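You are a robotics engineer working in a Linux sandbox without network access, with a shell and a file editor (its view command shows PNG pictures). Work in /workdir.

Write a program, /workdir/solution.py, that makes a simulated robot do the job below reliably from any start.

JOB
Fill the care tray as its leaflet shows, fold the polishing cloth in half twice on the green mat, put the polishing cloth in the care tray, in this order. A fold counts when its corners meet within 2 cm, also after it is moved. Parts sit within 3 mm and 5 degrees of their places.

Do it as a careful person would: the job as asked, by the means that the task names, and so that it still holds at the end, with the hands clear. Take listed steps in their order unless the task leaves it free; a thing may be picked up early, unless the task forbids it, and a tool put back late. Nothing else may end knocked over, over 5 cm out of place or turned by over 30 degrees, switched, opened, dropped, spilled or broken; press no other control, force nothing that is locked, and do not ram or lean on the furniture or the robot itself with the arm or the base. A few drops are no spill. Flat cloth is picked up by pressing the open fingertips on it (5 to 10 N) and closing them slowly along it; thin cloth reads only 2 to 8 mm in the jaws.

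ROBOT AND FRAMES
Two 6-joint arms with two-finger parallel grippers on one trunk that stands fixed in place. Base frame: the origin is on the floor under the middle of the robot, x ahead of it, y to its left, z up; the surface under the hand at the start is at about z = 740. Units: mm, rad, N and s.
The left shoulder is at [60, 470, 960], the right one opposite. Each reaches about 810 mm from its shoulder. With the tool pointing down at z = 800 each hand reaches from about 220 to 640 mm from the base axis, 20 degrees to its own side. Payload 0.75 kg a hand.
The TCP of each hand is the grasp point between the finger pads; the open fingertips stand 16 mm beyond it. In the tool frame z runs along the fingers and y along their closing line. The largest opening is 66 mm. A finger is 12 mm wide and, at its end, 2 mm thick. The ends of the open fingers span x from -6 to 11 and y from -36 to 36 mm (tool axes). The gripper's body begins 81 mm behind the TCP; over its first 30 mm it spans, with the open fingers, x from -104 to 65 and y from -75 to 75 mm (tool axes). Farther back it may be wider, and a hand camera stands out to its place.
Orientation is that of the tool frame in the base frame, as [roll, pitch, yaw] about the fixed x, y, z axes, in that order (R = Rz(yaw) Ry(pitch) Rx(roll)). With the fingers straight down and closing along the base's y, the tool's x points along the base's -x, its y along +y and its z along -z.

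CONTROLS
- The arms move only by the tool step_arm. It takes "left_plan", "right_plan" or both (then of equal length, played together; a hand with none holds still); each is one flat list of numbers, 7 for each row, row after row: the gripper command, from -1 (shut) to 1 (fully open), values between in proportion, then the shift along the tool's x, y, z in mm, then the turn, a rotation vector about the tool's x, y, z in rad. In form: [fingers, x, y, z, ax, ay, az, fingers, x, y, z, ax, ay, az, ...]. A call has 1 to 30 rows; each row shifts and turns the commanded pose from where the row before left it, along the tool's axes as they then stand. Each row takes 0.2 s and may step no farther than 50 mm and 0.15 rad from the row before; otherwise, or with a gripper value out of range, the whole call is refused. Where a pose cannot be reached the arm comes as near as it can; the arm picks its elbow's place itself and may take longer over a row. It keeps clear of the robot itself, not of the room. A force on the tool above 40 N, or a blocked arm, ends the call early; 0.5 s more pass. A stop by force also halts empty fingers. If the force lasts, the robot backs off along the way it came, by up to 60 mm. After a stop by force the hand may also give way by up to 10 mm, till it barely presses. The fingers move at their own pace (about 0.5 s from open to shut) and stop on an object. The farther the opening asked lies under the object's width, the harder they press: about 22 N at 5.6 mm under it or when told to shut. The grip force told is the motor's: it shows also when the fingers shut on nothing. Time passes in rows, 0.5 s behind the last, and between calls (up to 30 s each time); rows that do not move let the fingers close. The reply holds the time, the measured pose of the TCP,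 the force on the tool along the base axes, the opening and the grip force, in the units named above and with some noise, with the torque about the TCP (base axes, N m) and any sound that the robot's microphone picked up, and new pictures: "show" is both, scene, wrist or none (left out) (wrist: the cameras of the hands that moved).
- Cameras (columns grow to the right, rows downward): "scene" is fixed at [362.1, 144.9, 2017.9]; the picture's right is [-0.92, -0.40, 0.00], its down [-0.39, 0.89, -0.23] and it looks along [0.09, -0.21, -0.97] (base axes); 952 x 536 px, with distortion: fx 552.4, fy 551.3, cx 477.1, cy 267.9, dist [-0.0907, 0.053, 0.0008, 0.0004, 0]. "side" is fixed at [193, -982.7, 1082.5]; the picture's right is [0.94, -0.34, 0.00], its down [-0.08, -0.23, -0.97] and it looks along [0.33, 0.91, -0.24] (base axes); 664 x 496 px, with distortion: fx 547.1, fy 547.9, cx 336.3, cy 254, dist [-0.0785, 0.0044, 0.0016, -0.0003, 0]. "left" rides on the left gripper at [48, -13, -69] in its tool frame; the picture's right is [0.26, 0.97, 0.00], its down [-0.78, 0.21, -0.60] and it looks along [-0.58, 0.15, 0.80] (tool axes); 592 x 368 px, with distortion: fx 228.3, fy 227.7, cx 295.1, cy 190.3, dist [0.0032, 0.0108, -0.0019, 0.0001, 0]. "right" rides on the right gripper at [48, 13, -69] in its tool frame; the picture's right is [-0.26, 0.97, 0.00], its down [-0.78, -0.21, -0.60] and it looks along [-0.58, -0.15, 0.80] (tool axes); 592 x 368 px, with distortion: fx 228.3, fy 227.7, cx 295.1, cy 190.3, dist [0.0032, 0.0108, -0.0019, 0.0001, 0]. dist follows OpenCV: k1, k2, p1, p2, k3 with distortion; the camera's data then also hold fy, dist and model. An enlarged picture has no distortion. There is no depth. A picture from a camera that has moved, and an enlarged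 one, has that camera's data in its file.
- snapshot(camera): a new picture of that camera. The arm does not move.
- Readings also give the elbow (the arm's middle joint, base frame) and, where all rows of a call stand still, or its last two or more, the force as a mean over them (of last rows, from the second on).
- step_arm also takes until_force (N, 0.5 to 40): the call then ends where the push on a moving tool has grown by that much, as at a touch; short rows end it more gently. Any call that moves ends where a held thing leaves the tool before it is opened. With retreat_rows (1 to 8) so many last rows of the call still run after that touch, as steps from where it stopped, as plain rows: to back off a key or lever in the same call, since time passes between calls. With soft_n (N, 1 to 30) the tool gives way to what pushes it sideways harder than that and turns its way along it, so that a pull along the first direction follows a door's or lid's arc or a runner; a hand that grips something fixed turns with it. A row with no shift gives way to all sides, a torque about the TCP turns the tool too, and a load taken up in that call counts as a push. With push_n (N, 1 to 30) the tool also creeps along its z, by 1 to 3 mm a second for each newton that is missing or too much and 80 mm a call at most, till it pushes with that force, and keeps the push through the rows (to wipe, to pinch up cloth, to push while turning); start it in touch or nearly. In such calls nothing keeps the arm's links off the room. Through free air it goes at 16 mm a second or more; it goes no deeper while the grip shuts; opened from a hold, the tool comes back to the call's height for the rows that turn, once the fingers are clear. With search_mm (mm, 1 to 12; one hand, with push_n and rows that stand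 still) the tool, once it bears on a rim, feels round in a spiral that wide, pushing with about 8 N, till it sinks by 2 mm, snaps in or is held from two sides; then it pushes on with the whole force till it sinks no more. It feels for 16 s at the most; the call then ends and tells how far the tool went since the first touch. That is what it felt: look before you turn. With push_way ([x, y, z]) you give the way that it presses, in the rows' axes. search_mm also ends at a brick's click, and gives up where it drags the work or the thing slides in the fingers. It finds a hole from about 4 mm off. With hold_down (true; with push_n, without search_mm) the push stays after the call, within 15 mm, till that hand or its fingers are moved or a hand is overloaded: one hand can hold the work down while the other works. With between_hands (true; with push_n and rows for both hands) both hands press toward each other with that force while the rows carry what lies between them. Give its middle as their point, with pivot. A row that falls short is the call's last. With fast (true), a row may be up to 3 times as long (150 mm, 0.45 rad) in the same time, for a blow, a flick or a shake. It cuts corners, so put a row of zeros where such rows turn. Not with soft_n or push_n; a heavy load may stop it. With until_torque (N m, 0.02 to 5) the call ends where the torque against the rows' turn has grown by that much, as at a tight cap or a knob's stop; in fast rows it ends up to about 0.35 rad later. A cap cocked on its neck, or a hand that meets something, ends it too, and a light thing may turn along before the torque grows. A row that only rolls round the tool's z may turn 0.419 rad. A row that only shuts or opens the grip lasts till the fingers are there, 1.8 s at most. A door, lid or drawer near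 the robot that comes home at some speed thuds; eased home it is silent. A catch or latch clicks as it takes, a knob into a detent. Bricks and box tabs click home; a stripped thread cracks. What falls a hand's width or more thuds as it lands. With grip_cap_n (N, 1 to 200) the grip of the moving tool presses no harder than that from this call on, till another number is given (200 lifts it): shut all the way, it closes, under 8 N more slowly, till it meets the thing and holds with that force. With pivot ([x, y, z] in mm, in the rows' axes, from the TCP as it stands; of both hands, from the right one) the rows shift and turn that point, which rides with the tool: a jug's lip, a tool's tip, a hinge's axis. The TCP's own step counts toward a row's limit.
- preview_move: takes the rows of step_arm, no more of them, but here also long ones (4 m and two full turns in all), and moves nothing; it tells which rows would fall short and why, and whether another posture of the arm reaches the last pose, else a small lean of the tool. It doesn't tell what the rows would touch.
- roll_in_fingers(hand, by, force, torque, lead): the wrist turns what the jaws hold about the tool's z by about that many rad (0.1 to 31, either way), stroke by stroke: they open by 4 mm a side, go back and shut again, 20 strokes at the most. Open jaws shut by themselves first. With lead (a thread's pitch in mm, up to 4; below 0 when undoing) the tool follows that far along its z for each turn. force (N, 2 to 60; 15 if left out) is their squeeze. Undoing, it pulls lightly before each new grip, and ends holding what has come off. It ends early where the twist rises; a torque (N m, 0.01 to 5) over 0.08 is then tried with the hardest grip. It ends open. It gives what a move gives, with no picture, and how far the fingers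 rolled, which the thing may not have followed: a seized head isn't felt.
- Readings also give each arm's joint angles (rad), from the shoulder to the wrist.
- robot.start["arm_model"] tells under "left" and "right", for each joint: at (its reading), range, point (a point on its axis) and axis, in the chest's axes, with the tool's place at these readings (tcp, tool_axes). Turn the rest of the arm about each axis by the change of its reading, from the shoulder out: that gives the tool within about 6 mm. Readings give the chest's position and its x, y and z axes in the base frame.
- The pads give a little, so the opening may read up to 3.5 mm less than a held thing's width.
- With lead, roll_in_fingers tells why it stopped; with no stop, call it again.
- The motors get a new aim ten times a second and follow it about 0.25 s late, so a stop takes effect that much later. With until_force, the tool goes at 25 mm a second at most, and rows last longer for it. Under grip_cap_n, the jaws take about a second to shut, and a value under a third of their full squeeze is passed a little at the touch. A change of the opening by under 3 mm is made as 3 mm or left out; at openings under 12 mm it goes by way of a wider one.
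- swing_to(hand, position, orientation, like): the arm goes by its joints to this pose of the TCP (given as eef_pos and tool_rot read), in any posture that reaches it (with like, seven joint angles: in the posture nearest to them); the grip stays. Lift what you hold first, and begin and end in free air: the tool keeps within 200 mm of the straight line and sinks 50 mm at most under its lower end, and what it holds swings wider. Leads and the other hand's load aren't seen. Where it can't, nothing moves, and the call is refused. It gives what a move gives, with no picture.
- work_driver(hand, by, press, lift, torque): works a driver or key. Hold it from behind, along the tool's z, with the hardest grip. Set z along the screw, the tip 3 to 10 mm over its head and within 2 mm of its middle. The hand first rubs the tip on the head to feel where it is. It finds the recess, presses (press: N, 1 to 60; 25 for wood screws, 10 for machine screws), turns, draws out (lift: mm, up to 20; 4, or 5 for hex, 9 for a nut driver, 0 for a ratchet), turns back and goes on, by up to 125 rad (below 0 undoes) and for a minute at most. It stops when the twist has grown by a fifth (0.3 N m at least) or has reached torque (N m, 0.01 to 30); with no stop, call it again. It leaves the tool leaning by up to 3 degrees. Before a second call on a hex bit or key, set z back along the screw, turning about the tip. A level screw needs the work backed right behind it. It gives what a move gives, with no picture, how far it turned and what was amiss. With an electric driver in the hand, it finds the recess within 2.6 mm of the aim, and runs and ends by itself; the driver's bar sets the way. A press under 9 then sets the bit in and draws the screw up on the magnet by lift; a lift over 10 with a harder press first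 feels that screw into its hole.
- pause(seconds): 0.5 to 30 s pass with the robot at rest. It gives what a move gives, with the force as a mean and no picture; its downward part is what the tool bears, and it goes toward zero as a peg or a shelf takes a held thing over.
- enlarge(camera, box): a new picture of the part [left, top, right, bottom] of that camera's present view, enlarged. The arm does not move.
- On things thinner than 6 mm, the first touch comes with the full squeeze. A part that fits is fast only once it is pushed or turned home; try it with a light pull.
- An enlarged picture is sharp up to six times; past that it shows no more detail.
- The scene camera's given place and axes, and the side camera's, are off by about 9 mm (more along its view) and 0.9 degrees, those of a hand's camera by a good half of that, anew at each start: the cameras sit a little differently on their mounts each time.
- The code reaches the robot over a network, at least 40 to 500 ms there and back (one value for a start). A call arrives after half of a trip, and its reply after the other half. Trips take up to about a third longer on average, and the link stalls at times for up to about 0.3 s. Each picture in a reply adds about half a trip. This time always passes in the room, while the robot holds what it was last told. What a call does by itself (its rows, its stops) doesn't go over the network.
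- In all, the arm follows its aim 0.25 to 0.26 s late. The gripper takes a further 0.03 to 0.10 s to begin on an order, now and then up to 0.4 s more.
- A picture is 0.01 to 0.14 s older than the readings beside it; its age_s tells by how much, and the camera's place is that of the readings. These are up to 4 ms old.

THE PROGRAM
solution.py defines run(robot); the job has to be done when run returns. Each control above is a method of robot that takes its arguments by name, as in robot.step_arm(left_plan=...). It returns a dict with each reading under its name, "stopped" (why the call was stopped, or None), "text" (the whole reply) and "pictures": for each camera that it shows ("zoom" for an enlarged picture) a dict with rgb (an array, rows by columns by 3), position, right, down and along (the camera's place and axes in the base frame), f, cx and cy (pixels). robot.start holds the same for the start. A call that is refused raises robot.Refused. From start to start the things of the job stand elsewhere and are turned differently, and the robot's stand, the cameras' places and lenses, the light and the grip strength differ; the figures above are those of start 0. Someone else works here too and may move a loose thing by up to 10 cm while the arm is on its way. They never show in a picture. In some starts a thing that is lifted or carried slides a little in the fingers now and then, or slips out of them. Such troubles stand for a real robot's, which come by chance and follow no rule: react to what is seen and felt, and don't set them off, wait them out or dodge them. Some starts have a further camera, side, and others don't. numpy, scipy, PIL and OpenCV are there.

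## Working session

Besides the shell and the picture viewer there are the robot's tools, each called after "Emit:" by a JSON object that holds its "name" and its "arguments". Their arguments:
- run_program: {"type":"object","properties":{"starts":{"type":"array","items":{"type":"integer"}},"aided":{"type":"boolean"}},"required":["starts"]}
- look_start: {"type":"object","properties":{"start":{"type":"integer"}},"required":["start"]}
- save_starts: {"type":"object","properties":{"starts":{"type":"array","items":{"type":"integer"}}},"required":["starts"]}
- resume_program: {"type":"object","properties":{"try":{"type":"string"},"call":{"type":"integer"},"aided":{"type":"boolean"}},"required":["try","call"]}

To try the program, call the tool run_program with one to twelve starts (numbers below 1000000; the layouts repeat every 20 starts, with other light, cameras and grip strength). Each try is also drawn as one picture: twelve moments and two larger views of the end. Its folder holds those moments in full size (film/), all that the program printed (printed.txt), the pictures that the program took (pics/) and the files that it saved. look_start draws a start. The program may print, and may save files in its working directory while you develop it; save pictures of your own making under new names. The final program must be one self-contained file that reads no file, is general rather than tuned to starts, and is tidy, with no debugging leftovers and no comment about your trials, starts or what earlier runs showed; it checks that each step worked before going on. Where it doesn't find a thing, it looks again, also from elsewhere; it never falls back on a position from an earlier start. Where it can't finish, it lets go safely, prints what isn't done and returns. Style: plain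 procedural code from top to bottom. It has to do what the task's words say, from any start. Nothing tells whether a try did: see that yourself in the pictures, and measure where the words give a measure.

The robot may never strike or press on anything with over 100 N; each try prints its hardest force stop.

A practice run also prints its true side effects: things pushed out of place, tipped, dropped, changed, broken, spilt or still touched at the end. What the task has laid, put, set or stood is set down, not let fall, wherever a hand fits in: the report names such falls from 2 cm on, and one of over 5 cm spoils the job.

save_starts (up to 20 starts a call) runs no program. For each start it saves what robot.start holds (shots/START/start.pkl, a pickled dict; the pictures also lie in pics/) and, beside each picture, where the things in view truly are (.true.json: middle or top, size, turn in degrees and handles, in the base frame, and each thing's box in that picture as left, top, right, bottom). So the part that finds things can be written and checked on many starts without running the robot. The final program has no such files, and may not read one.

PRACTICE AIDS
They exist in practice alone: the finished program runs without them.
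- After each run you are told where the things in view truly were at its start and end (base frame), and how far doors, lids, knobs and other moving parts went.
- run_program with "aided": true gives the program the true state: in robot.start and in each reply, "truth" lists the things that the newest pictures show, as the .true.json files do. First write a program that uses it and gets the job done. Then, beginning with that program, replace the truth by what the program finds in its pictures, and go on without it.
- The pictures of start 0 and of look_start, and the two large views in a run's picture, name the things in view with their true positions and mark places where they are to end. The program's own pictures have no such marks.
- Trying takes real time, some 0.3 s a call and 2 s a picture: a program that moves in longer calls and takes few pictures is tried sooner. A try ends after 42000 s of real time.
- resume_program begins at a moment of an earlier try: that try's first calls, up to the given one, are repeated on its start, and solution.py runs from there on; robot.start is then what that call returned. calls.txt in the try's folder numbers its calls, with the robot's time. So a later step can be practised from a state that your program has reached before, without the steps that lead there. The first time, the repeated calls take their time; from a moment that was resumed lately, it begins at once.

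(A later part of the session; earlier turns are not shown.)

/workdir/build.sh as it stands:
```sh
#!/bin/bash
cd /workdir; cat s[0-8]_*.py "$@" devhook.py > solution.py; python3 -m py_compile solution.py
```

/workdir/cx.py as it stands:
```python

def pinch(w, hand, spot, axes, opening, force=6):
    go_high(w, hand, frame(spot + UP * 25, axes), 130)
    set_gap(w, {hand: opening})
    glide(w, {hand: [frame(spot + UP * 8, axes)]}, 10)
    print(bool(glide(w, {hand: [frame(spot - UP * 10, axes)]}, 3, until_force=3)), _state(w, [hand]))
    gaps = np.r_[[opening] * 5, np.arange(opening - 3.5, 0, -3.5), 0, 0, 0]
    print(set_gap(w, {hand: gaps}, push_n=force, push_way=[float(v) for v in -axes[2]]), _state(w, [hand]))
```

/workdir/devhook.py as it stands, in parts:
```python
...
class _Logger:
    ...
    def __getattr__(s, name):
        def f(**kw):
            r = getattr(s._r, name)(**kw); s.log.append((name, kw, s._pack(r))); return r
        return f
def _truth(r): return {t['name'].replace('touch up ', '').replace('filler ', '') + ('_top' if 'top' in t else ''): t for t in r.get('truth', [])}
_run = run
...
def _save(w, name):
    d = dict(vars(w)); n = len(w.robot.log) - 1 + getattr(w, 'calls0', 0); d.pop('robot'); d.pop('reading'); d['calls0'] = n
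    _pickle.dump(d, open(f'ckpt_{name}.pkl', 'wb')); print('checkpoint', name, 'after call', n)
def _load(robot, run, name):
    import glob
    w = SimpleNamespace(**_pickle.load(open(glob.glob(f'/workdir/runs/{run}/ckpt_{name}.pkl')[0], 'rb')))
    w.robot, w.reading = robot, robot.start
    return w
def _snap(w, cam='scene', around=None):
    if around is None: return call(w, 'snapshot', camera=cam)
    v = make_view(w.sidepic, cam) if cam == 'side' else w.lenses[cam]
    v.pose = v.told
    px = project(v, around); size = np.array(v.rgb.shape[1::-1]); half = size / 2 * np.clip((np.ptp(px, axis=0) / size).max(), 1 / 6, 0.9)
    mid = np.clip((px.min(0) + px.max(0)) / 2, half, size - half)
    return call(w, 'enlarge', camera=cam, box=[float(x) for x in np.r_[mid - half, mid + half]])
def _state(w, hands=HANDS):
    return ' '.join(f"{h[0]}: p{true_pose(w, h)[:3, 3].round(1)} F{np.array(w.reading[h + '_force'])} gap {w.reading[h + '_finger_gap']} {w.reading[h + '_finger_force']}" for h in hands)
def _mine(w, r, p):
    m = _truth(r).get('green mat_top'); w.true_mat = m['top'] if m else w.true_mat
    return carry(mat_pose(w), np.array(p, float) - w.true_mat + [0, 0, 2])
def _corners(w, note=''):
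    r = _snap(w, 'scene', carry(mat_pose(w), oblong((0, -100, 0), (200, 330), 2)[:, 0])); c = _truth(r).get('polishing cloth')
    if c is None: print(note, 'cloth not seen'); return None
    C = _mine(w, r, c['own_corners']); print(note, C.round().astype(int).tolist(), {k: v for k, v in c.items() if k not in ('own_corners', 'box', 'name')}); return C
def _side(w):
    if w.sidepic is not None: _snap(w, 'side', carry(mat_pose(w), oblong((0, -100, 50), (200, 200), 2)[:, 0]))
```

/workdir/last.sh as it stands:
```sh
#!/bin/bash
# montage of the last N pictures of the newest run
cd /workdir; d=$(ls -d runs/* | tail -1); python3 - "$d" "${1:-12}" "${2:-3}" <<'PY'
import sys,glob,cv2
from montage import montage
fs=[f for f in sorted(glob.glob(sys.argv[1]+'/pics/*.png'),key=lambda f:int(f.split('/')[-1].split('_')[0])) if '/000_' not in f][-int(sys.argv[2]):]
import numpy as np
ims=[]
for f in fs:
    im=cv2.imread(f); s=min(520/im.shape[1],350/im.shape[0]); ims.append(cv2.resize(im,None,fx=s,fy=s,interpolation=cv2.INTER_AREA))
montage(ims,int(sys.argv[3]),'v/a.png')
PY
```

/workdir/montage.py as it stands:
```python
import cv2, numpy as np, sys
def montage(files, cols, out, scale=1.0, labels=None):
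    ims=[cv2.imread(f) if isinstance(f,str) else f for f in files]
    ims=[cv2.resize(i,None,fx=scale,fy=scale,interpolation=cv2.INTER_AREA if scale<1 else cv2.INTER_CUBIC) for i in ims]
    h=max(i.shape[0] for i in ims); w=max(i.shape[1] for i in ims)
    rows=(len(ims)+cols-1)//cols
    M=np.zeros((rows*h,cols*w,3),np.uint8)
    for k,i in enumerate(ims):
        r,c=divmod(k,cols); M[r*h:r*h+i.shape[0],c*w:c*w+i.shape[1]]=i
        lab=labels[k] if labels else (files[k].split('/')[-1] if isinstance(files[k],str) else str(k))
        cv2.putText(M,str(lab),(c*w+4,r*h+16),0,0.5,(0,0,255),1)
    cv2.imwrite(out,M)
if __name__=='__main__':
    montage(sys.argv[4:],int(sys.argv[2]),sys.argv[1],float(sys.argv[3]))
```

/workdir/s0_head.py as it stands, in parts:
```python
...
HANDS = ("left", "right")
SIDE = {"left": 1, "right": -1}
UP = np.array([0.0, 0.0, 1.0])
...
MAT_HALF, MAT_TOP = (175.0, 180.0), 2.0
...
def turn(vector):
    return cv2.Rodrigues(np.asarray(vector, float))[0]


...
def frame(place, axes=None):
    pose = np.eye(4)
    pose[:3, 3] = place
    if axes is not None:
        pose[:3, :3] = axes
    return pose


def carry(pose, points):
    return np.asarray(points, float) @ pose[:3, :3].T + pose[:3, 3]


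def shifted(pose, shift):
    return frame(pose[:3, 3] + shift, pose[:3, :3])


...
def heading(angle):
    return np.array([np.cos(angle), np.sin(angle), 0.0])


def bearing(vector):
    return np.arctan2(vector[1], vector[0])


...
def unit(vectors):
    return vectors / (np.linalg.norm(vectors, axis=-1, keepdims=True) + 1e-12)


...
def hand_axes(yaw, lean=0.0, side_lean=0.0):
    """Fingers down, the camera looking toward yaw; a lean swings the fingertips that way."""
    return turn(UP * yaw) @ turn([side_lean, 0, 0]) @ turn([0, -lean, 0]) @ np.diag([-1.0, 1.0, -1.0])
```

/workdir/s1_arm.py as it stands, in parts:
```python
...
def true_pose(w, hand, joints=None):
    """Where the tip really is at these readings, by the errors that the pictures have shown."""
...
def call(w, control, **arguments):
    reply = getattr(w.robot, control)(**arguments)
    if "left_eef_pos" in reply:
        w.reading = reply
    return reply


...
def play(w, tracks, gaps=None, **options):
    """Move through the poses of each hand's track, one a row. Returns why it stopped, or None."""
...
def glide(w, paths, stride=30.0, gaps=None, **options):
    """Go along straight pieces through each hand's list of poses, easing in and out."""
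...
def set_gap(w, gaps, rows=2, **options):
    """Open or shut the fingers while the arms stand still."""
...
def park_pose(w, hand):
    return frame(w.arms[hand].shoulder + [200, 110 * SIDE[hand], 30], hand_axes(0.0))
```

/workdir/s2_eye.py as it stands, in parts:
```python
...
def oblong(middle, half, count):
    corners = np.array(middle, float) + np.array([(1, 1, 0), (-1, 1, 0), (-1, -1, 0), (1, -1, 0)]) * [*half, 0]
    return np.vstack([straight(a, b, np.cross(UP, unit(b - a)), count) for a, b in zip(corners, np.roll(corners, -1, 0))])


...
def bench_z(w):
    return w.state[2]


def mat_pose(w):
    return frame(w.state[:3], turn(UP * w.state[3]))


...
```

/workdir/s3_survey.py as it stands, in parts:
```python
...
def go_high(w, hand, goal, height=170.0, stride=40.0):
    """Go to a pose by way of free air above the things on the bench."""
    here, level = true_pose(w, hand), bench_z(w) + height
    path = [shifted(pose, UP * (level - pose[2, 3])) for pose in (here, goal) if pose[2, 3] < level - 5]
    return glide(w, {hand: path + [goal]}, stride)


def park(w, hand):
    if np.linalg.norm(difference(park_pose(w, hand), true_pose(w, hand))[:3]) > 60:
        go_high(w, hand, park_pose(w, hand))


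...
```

View /workdir/v/a.png

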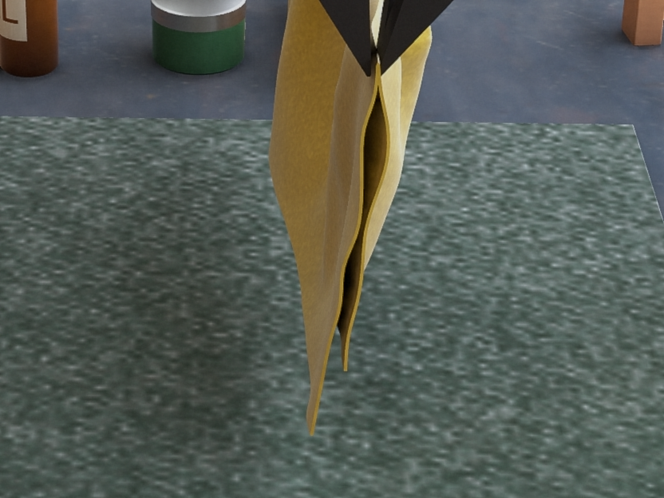

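```bash
cd /workdir
cat >> cx.py <<'EOF'

def sweep(w, hand, edge, inward, depth, thick, yaw, lean=0.0, outside=8.0, force=6):
    """pin at depth inside the edge, sweep the outer finger in"""
    G = depth + outside
    base = hand_axes(yaw, lean); axis = np.cross(inward, UP)
    def pose(g, lift=0.0):
        tilt = np.arcsin(min(0.3, thick / max(g, 1)))
        R = turn(axis * tilt)
        pin = np.r_[(edge + inward * depth)[:2], bench_z(w) + MAT_TOP + thick + lift]
        return frame(pin - R @ inward * g / 2, R @ base)
    go_high(w, hand, pose(G, 30), 130); set_gap(w, {hand: G})
    glide(w, {hand: [pose(G, 12)]}, 10)
    print(bool(glide(w, {hand: [pose(G, -10)]}, 3, until_force=3)), _state(w, [hand]))
    dz = true_pose(w, hand)[2, 3] - pose(G)[2, 3]
    gaps = np.r_[[G] * 4, np.arange(G - 3.5, 0, -3.5), 0, 0, 0]
    print(play(w, {hand: [pose(max(g, 6), dz) for g in gaps]}, {hand: gaps}, push_n=force, push_way=[float(v) for v in -base[2]]), _state(w, [hand]))
    return base
EOF
cat > c7.py <<'EOF'

def run(robot):
    w = _load(robot, '014_start12', 'fold1')
    hand = 'right'
    edge = np.array([395, -167, 743.]); inward = heading(np.radians(93))
    axes = sweep(w, hand, edge, inward, 44, 3.5, np.radians(3))
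    _snap(w, hand); _side(w); _corners(w, 'pinched')
    here = true_pose(w, hand)
    for y, z in ((20, 60), (90, 120), (160, 70), (215, 15)):
        print(glide(w, {hand: [frame(here[:3, 3] + inward * y + UP * z, hand_axes(np.radians(3), 0, np.radians(y / 12)))]}, 12), _state(w, [hand]))
        _side(w)
    _snap(w, hand); _corners(w, 'down')
    set_gap(w, {hand: np.linspace(8, 60, 6)}); _side(w)
    park(w, hand); _side(w)
    _corners(w, 'end'); _save(w, 'fold2')
EOF
./build.sh cx.py c7.py
```

```text
(no output)
```

Emit:
{"name": "resume_program", "arguments": {"try": "014_start12", "call": 82, "aided": true}}

```text
start 12: the program ran to its end; ended at 195 s after 23 calls; force stops 0; side effects: none; picture: runs/018_start12/film.png
truly, at the start (base frame, mm): polish tin middle [421.0, 244.0, 758.0], turned 155.0 degrees; oil bottle middle [331.0, 229.0, 784.0], turned -67.0 degrees; wax brush middle [479.0, 377.0, 781.0], turned -111.0 degrees; beech touch up pen middle [500.0, 220.0, 792.0], turned -90.0 degrees; white touch up pen middle [500.0, 300.0, 792.0], turned -90.0 degrees; beech filler stick middle [665.0, 277.0, 770.0], turned -81.0 degrees; white filler stick middle [698.0, 192.0, 770.0], turned -148.0 degrees; polishing cloth middle [475.0, -19.0, 744.0], its own corners [[323.0, 108.0, 743.0], [340.0, -169.0, 743.0], [626.0, -137.0, 743.0], [611.0, 118.0, 743.0]], 94% lying open; green mat top [470.0, -15.0, 742.0], turned -90.0 degrees; care tray top [526.0, -320.0, 744.0], turned -90.0 degrees; care tray middle [470.0, -320.0, 755.0], turned -90.0 degrees; small drawer box middle [570.0, 580.0, 762.0], turned -90.0 degrees
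truly, at the end (base frame, mm): polish tin middle [421.0, 244.0, 758.0], turned 155.0 degrees; oil bottle middle [331.0, 229.0, 784.0], turned -67.0 degrees; wax brush middle [479.0, 377.0, 781.0], turned -111.0 degrees; beech touch up pen middle [500.0, 220.0, 792.0], turned -90.0 degrees; white touch up pen middle [500.0, 300.0, 792.0], turned -90.0 degrees; beech filler stick middle [665.0, 277.0, 770.0], turned -81.0 degrees; white filler stick middle [698.0, 192.0, 770.0], turned -148.0 degrees; polishing cloth middle [394.0, 65.0, 748.0], its own corners [[423.0, 123.0, 743.0], [441.0, 140.0, 754.0], [472.0, 160.0, 743.0], [470.0, 122.0, 743.0]], 31% lying open; green mat top [470.0, -15.0, 742.0], turned -90.0 degrees; care tray top [526.0, -320.0, 744.0], turned -90.0 degrees; small drawer box middle [570.0, 580.0, 762.0], turned -90.0 degrees; care tray middle [470.0, -320.0, 755.0], turned -90.0 degrees
True r: p[ 394.1 -151.8  744.8] F[-1.3  0.7  1.5] gap 51.8 0.0
None r: p[ 402.6 -120.   745.6] F[-1.9 -3.8  7.6] gap 4.7 15.4
pinched [[429, 118, 743], [440, -154, 743], [479, -165, 748], [474, 118, 743]] {'centre': [400.0, -21.0, 747.0], 'corners': [[315.0, 101.0, 754.0], [373.0, -151.0, 757.0], [475.0, -159.0, 748.0], [468.0, 123.0, 743.0]], 'top_z': 766.0, 'lies_open': 0.49}
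None r: p[396.4 -96.8 793.4] F[-3.  -2.5  0.7] gap 4.0 14.1
None r: p[394.2 -28.2 853.3] F[-4.3 -5.  -0.5] gap 4.0 13.2
None r: p[389.5  39.8 804.9] F[-4.2 -4.5 -0.6] gap 4.0 13.7
None r: p[388.   99.9 770.9] F[ -9.6 -12.8   3.3] gap 4.0 14.4
down [[429, 118, 743], [433, 73, 757], [462, 59, 751], [476, 117, 743]] {'centre': [394.0, 59.0, 752.0], 'corners': [[311.0, 103.0, 743.0], [333.0, -9.0, 757.0], [485.0, 6.0, 757.0], [470.0, 122.0, 743.0]], 'top_z': 789.0, 'lies_open': 0.25}
end [[429, 118, 743], [447, 135, 754], [478, 155, 743], [476, 117, 743]] {'centre': [394.0, 65.0, 748.0], 'corners': [[334.0, 147.0, 756.0], [333.0, -8.0, 757.0], [485.0, 5.0, 757.0], [472.0, 160.0, 743.0]], 'top_z': 770.0, 'lies_open': 0.31}
checkpoint fold2 after call 105
cpu 0.8
```

```bash
cd /workdir && ./last.sh 12 4
```

```text
(no output)
```

View /workdir/v/a.png

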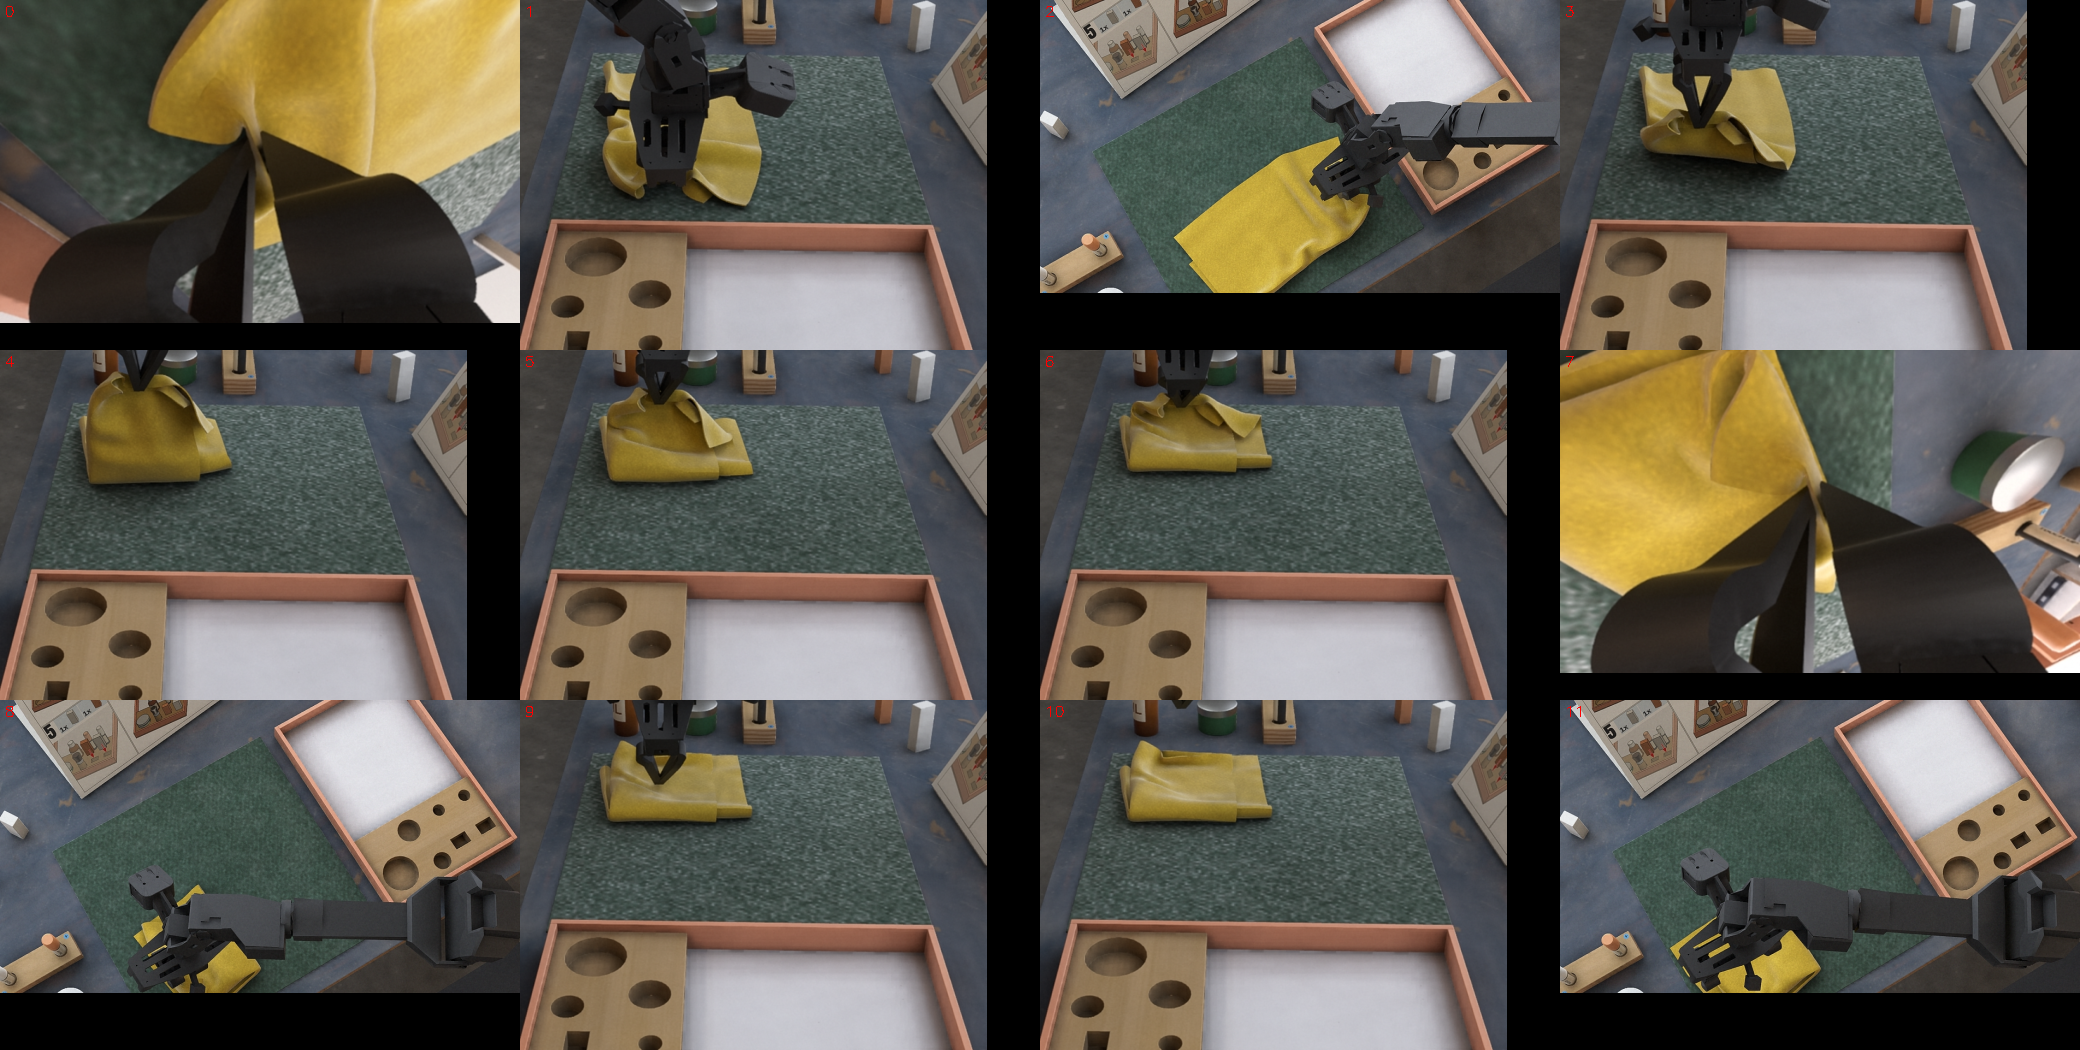

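```bash
cd /workdir
python3 - <<'EOF'
s=open('/workdir/devhook.py').read()
s=s.replace("""print(note, C.round().astype(int).tolist(), {k: v for k, v in c.items() if k not in ('own_corners', 'box', 'name')}); return C""",
"""w.hull = _mine(w, r, c['corners']); print(note, C.round().astype(int).tolist(), 'hull', w.hull[:, :2].round().astype(int).tolist(), c['top_z'], c['lies_open']); return C""")
s=s.replace("""r = getattr(s._r, name)(**kw); s.log.append""","""r = getattr(s._r, name)(**kw)
            if r.get('stopped') and 'as was asked' not in r['stopped']: print('   !!', r['stopped'][:70])
            s.log.append""")
open('/workdir/devhook.py','w').write(s)
EOF
cat > c8.py <<'EOF'

def fold1(w, C, G=56, off=2):
    NL, NR, FR, FL = C
    inset, grips = 22, {}
    mids = {'left': (NL + FL) / 2, 'right': (NR + FR) / 2}
    across = unit(mids['left'] - mids['right']); ahead = np.cross(across, UP)
    for hand in HANDS:
        spot = mids[hand] - SIDE[hand] * across * inset + ahead * off
        axes = hand_axes(bearing(-SIDE[hand] * across), np.radians(20))
        pinch(w, hand, spot, axes, G, 7)
        grips[hand] = true_pose(w, hand)
    half = np.linalg.norm(grips['left'][:3, 3] - grips['right'][:3, 3]) / 2 + 8
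    def pose(h, x, z, tilt, y=-15):
        return frame(carry(mat_pose(w), (x, y + SIDE[h] * half, z)), turn([0, -np.radians(tilt), 0]) @ hand_axes(-SIDE[h] * np.pi / 2, np.radians(20)))
    glide(w, {h: [shifted(grips[h], UP * 90), pose(h, 20, 160, 0)] for h in HANDS}, 15); call(w, 'pause', seconds=0.5)
    r = _snap(w, 'side', carry(mat_pose(w), oblong((0, -100, 100), (120, 100), 2)[:, 0]))
    C = _mine(w, r, _truth(r)['polishing cloth']['own_corners'])
    print('hang', [(true_pose(w, h)[2, 3] - C[k, 2]).round() for h, k in (('left', 0), ('left', 3), ('right', 1), ('right', 2))])
    _save(w, 'hang')
    glide(w, {h: [pose(h, 0, 125, 10), pose(h, -60, 75, 30), pose(h, -110, 30, 40), pose(h, -140, 12, 40)] for h in HANDS}, 12)
    _side(w)
    set_gap(w, {h: np.linspace(8, 44, 4) for h in HANDS}); _side(w)
    glide(w, {h: [pose(h, -160, 60, 40), pose(h, -160, 150, 0)] for h in HANDS}, 15)
    glide(w, {h: [park_pose(w, h)] for h in HANDS})
    _side(w); return _corners(w, 'fold1')

def run(robot):
    w = _load(robot, '009_start12', 'survey')
    C = np.array([[329, 104, 743], [344, -174, 743], [630, -144, 743], [617, 112, 743.]])
    fold1(w, C); _save(w, 'fold1')
EOF
./build.sh cx.py c8.py
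```

```text
(no output)
```

Emit:
{"name": "resume_program", "arguments": {"try": "009_start12", "call": 50, "aided": true}}

```text
start 12: the program ran to its end; ended at 158 s after 21 calls; force stops 0; side effects: none; picture: runs/019_start12/film.png
truly, at the start (base frame, mm): polish tin middle [421.0, 244.0, 758.0], turned 155.0 degrees; oil bottle middle [331.0, 229.0, 784.0], turned -67.0 degrees; wax brush middle [479.0, 377.0, 781.0], turned -111.0 degrees; beech touch up pen middle [500.0, 220.0, 792.0], turned -90.0 degrees; white touch up pen middle [500.0, 300.0, 792.0], turned -90.0 degrees; beech filler stick middle [665.0, 277.0, 770.0], turned -81.0 degrees; white filler stick middle [698.0, 192.0, 770.0], turned -148.0 degrees; polishing cloth middle [475.0, -19.0, 744.0], its own corners [[323.0, 108.0, 743.0], [340.0, -169.0, 743.0], [626.0, -137.0, 743.0], [611.0, 118.0, 743.0]], 94% lying open; green mat top [470.0, -15.0, 742.0], turned -90.0 degrees; care tray top [526.0, -320.0, 744.0], turned -90.0 degrees; care tray middle [470.0, -320.0, 755.0], turned -90.0 degrees; small drawer box middle [570.0, 580.0, 762.0], turned -90.0 degrees
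truly, at the end (base frame, mm): polish tin middle [421.0, 244.0, 758.0], turned 155.0 degrees; oil bottle middle [331.0, 229.0, 784.0], turned -67.0 degrees; wax brush middle [479.0, 377.0, 781.0], turned -111.0 degrees; beech touch up pen middle [500.0, 220.0, 792.0], turned -90.0 degrees; white touch up pen middle [500.0, 300.0, 792.0], turned -90.0 degrees; beech filler stick middle [665.0, 277.0, 770.0], turned -81.0 degrees; white filler stick middle [698.0, 192.0, 770.0], turned -148.0 degrees; polishing cloth middle [387.0, -29.0, 746.0], its own corners [[442.0, 119.0, 743.0], [446.0, -170.0, 743.0], [451.0, -174.0, 745.0], [450.0, 113.0, 743.0]], 48% lying open; green mat top [470.0, -15.0, 742.0], turned -90.0 degrees; care tray top [526.0, -320.0, 744.0], turned -90.0 degrees; riser side middle [365.0, -630.0, 780.0], turned 90.0 degrees; riser divider middle [435.0, -630.0, 780.0], turned 90.0 degrees; riser side middle [505.0, -630.0, 780.0], turned 90.0 degrees; care tray middle [470.0, -320.0, 755.0], turned -90.0 degrees; small drawer box middle [570.0, 580.0, 762.0], turned -90.0 degrees
True l: p[476.2  85.2 746.6] F[ 0.3 -0.7  4.9] gap 55.8 0.0
None l: p[478.1  79.9 746.9] F[-2.4  2.   8.7] gap 2.9 22.8
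True r: p[ 485.1 -137.9  746.6] F[-2.4 -0.9  2.7] gap 55.8 0.0
   !! stopped in row 19 (right hand): the held thing left the tool; the comm
stopped in row 19 (right hand): the held thing left the tool; the commanded pose is now the measured one r: p[ 485.5 -131.6  747. ] F[-2.1 -0.8  3.1] gap 6.1 1.6
hang [np.float64(103.0), np.float64(111.0), np.float64(115.0), np.float64(119.0)]
checkpoint hang after call 63
fold1 [[448, 114, 743], [450, -175, 743], [455, -179, 745], [456, 108, 743]] hull [[323, 102], [321, -168], [455, -179], [456, 108]] 767.0 0.48
checkpoint fold1 after call 71
cpu 0.8
```

```bash
cd /workdir && ./last.sh 6 3
```

```text
(no output)
```

View /workdir/v/a.png

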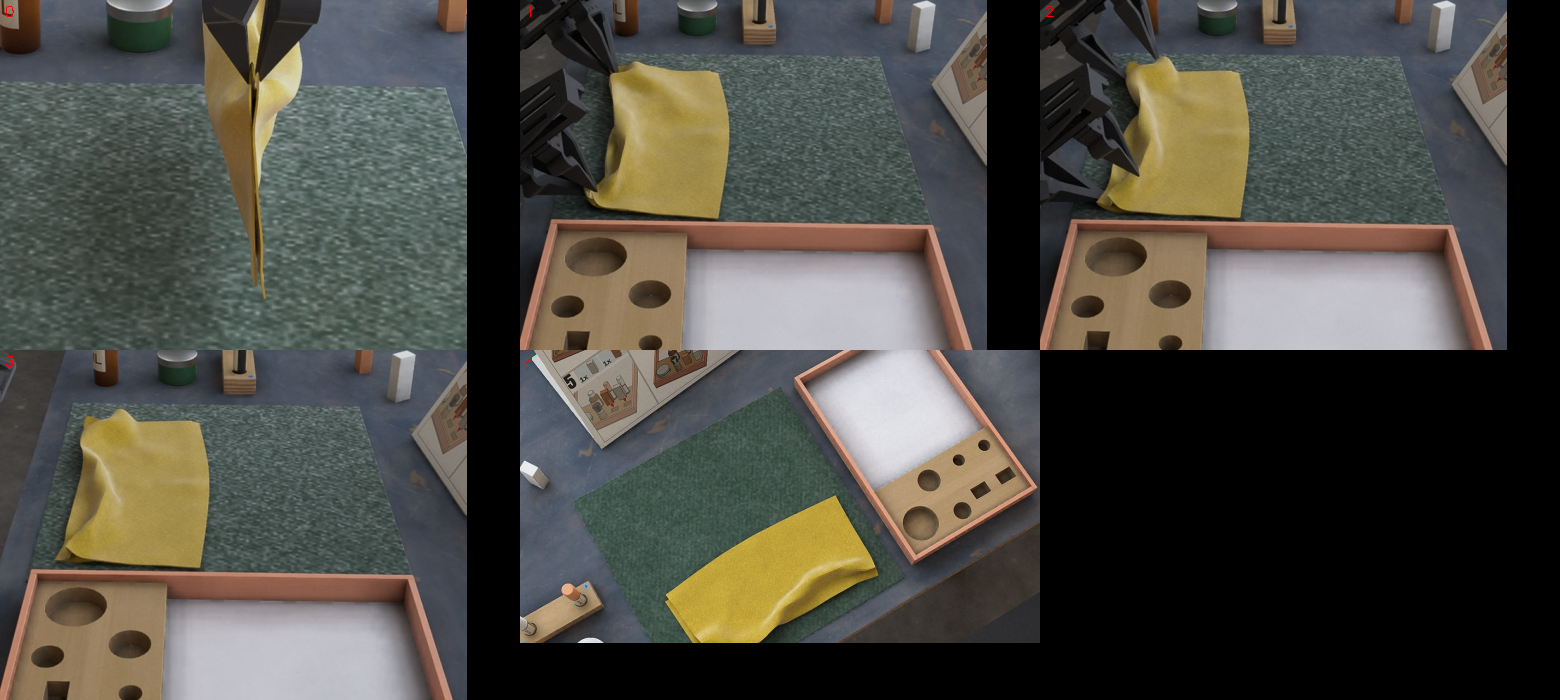

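```bash
cd /workdir && ls && cat build.sh && wc -l s*.py c*.py devhook.py replay.py
```

```text
__pycache__
a1.py
a2.py
a3.py
a4.py
a5.py
a6.py
a7.py
build.sh
c1.py
c2.py
c3.py
c4.py
c5.py
c6.py
c7.py
c8.py
cx.py
d1.py
d2.py
d3.py
d4.py
d5.py
devhook.py
dv.py
e1.py
e2.py
e3.py
exp_common.py
last.sh
montage.py
pics
replay.py
runs
s0_head.py
s1_arm.py
s2_eye.py
s3_survey.py
shots
solution.py
start0
t1.py
t2.py
v
#!/bin/bash
cd /workdir; cat s[0-8]_*.py "$@" devhook.py > solution.py; python3 -m py_compile solution.py
  117 s0_head.py
  170 s1_arm.py
  273 s2_eye.py
  129 s3_survey.py
  798 solution.py
   37 c1.py
   33 c2.py
   20 c3.py
   28 c4.py
   16 c5.py
   19 c6.py
   15 c7.py
   30 c8.py
   25 cx.py
   54 devhook.py
   25 replay.py
 1789 total
```

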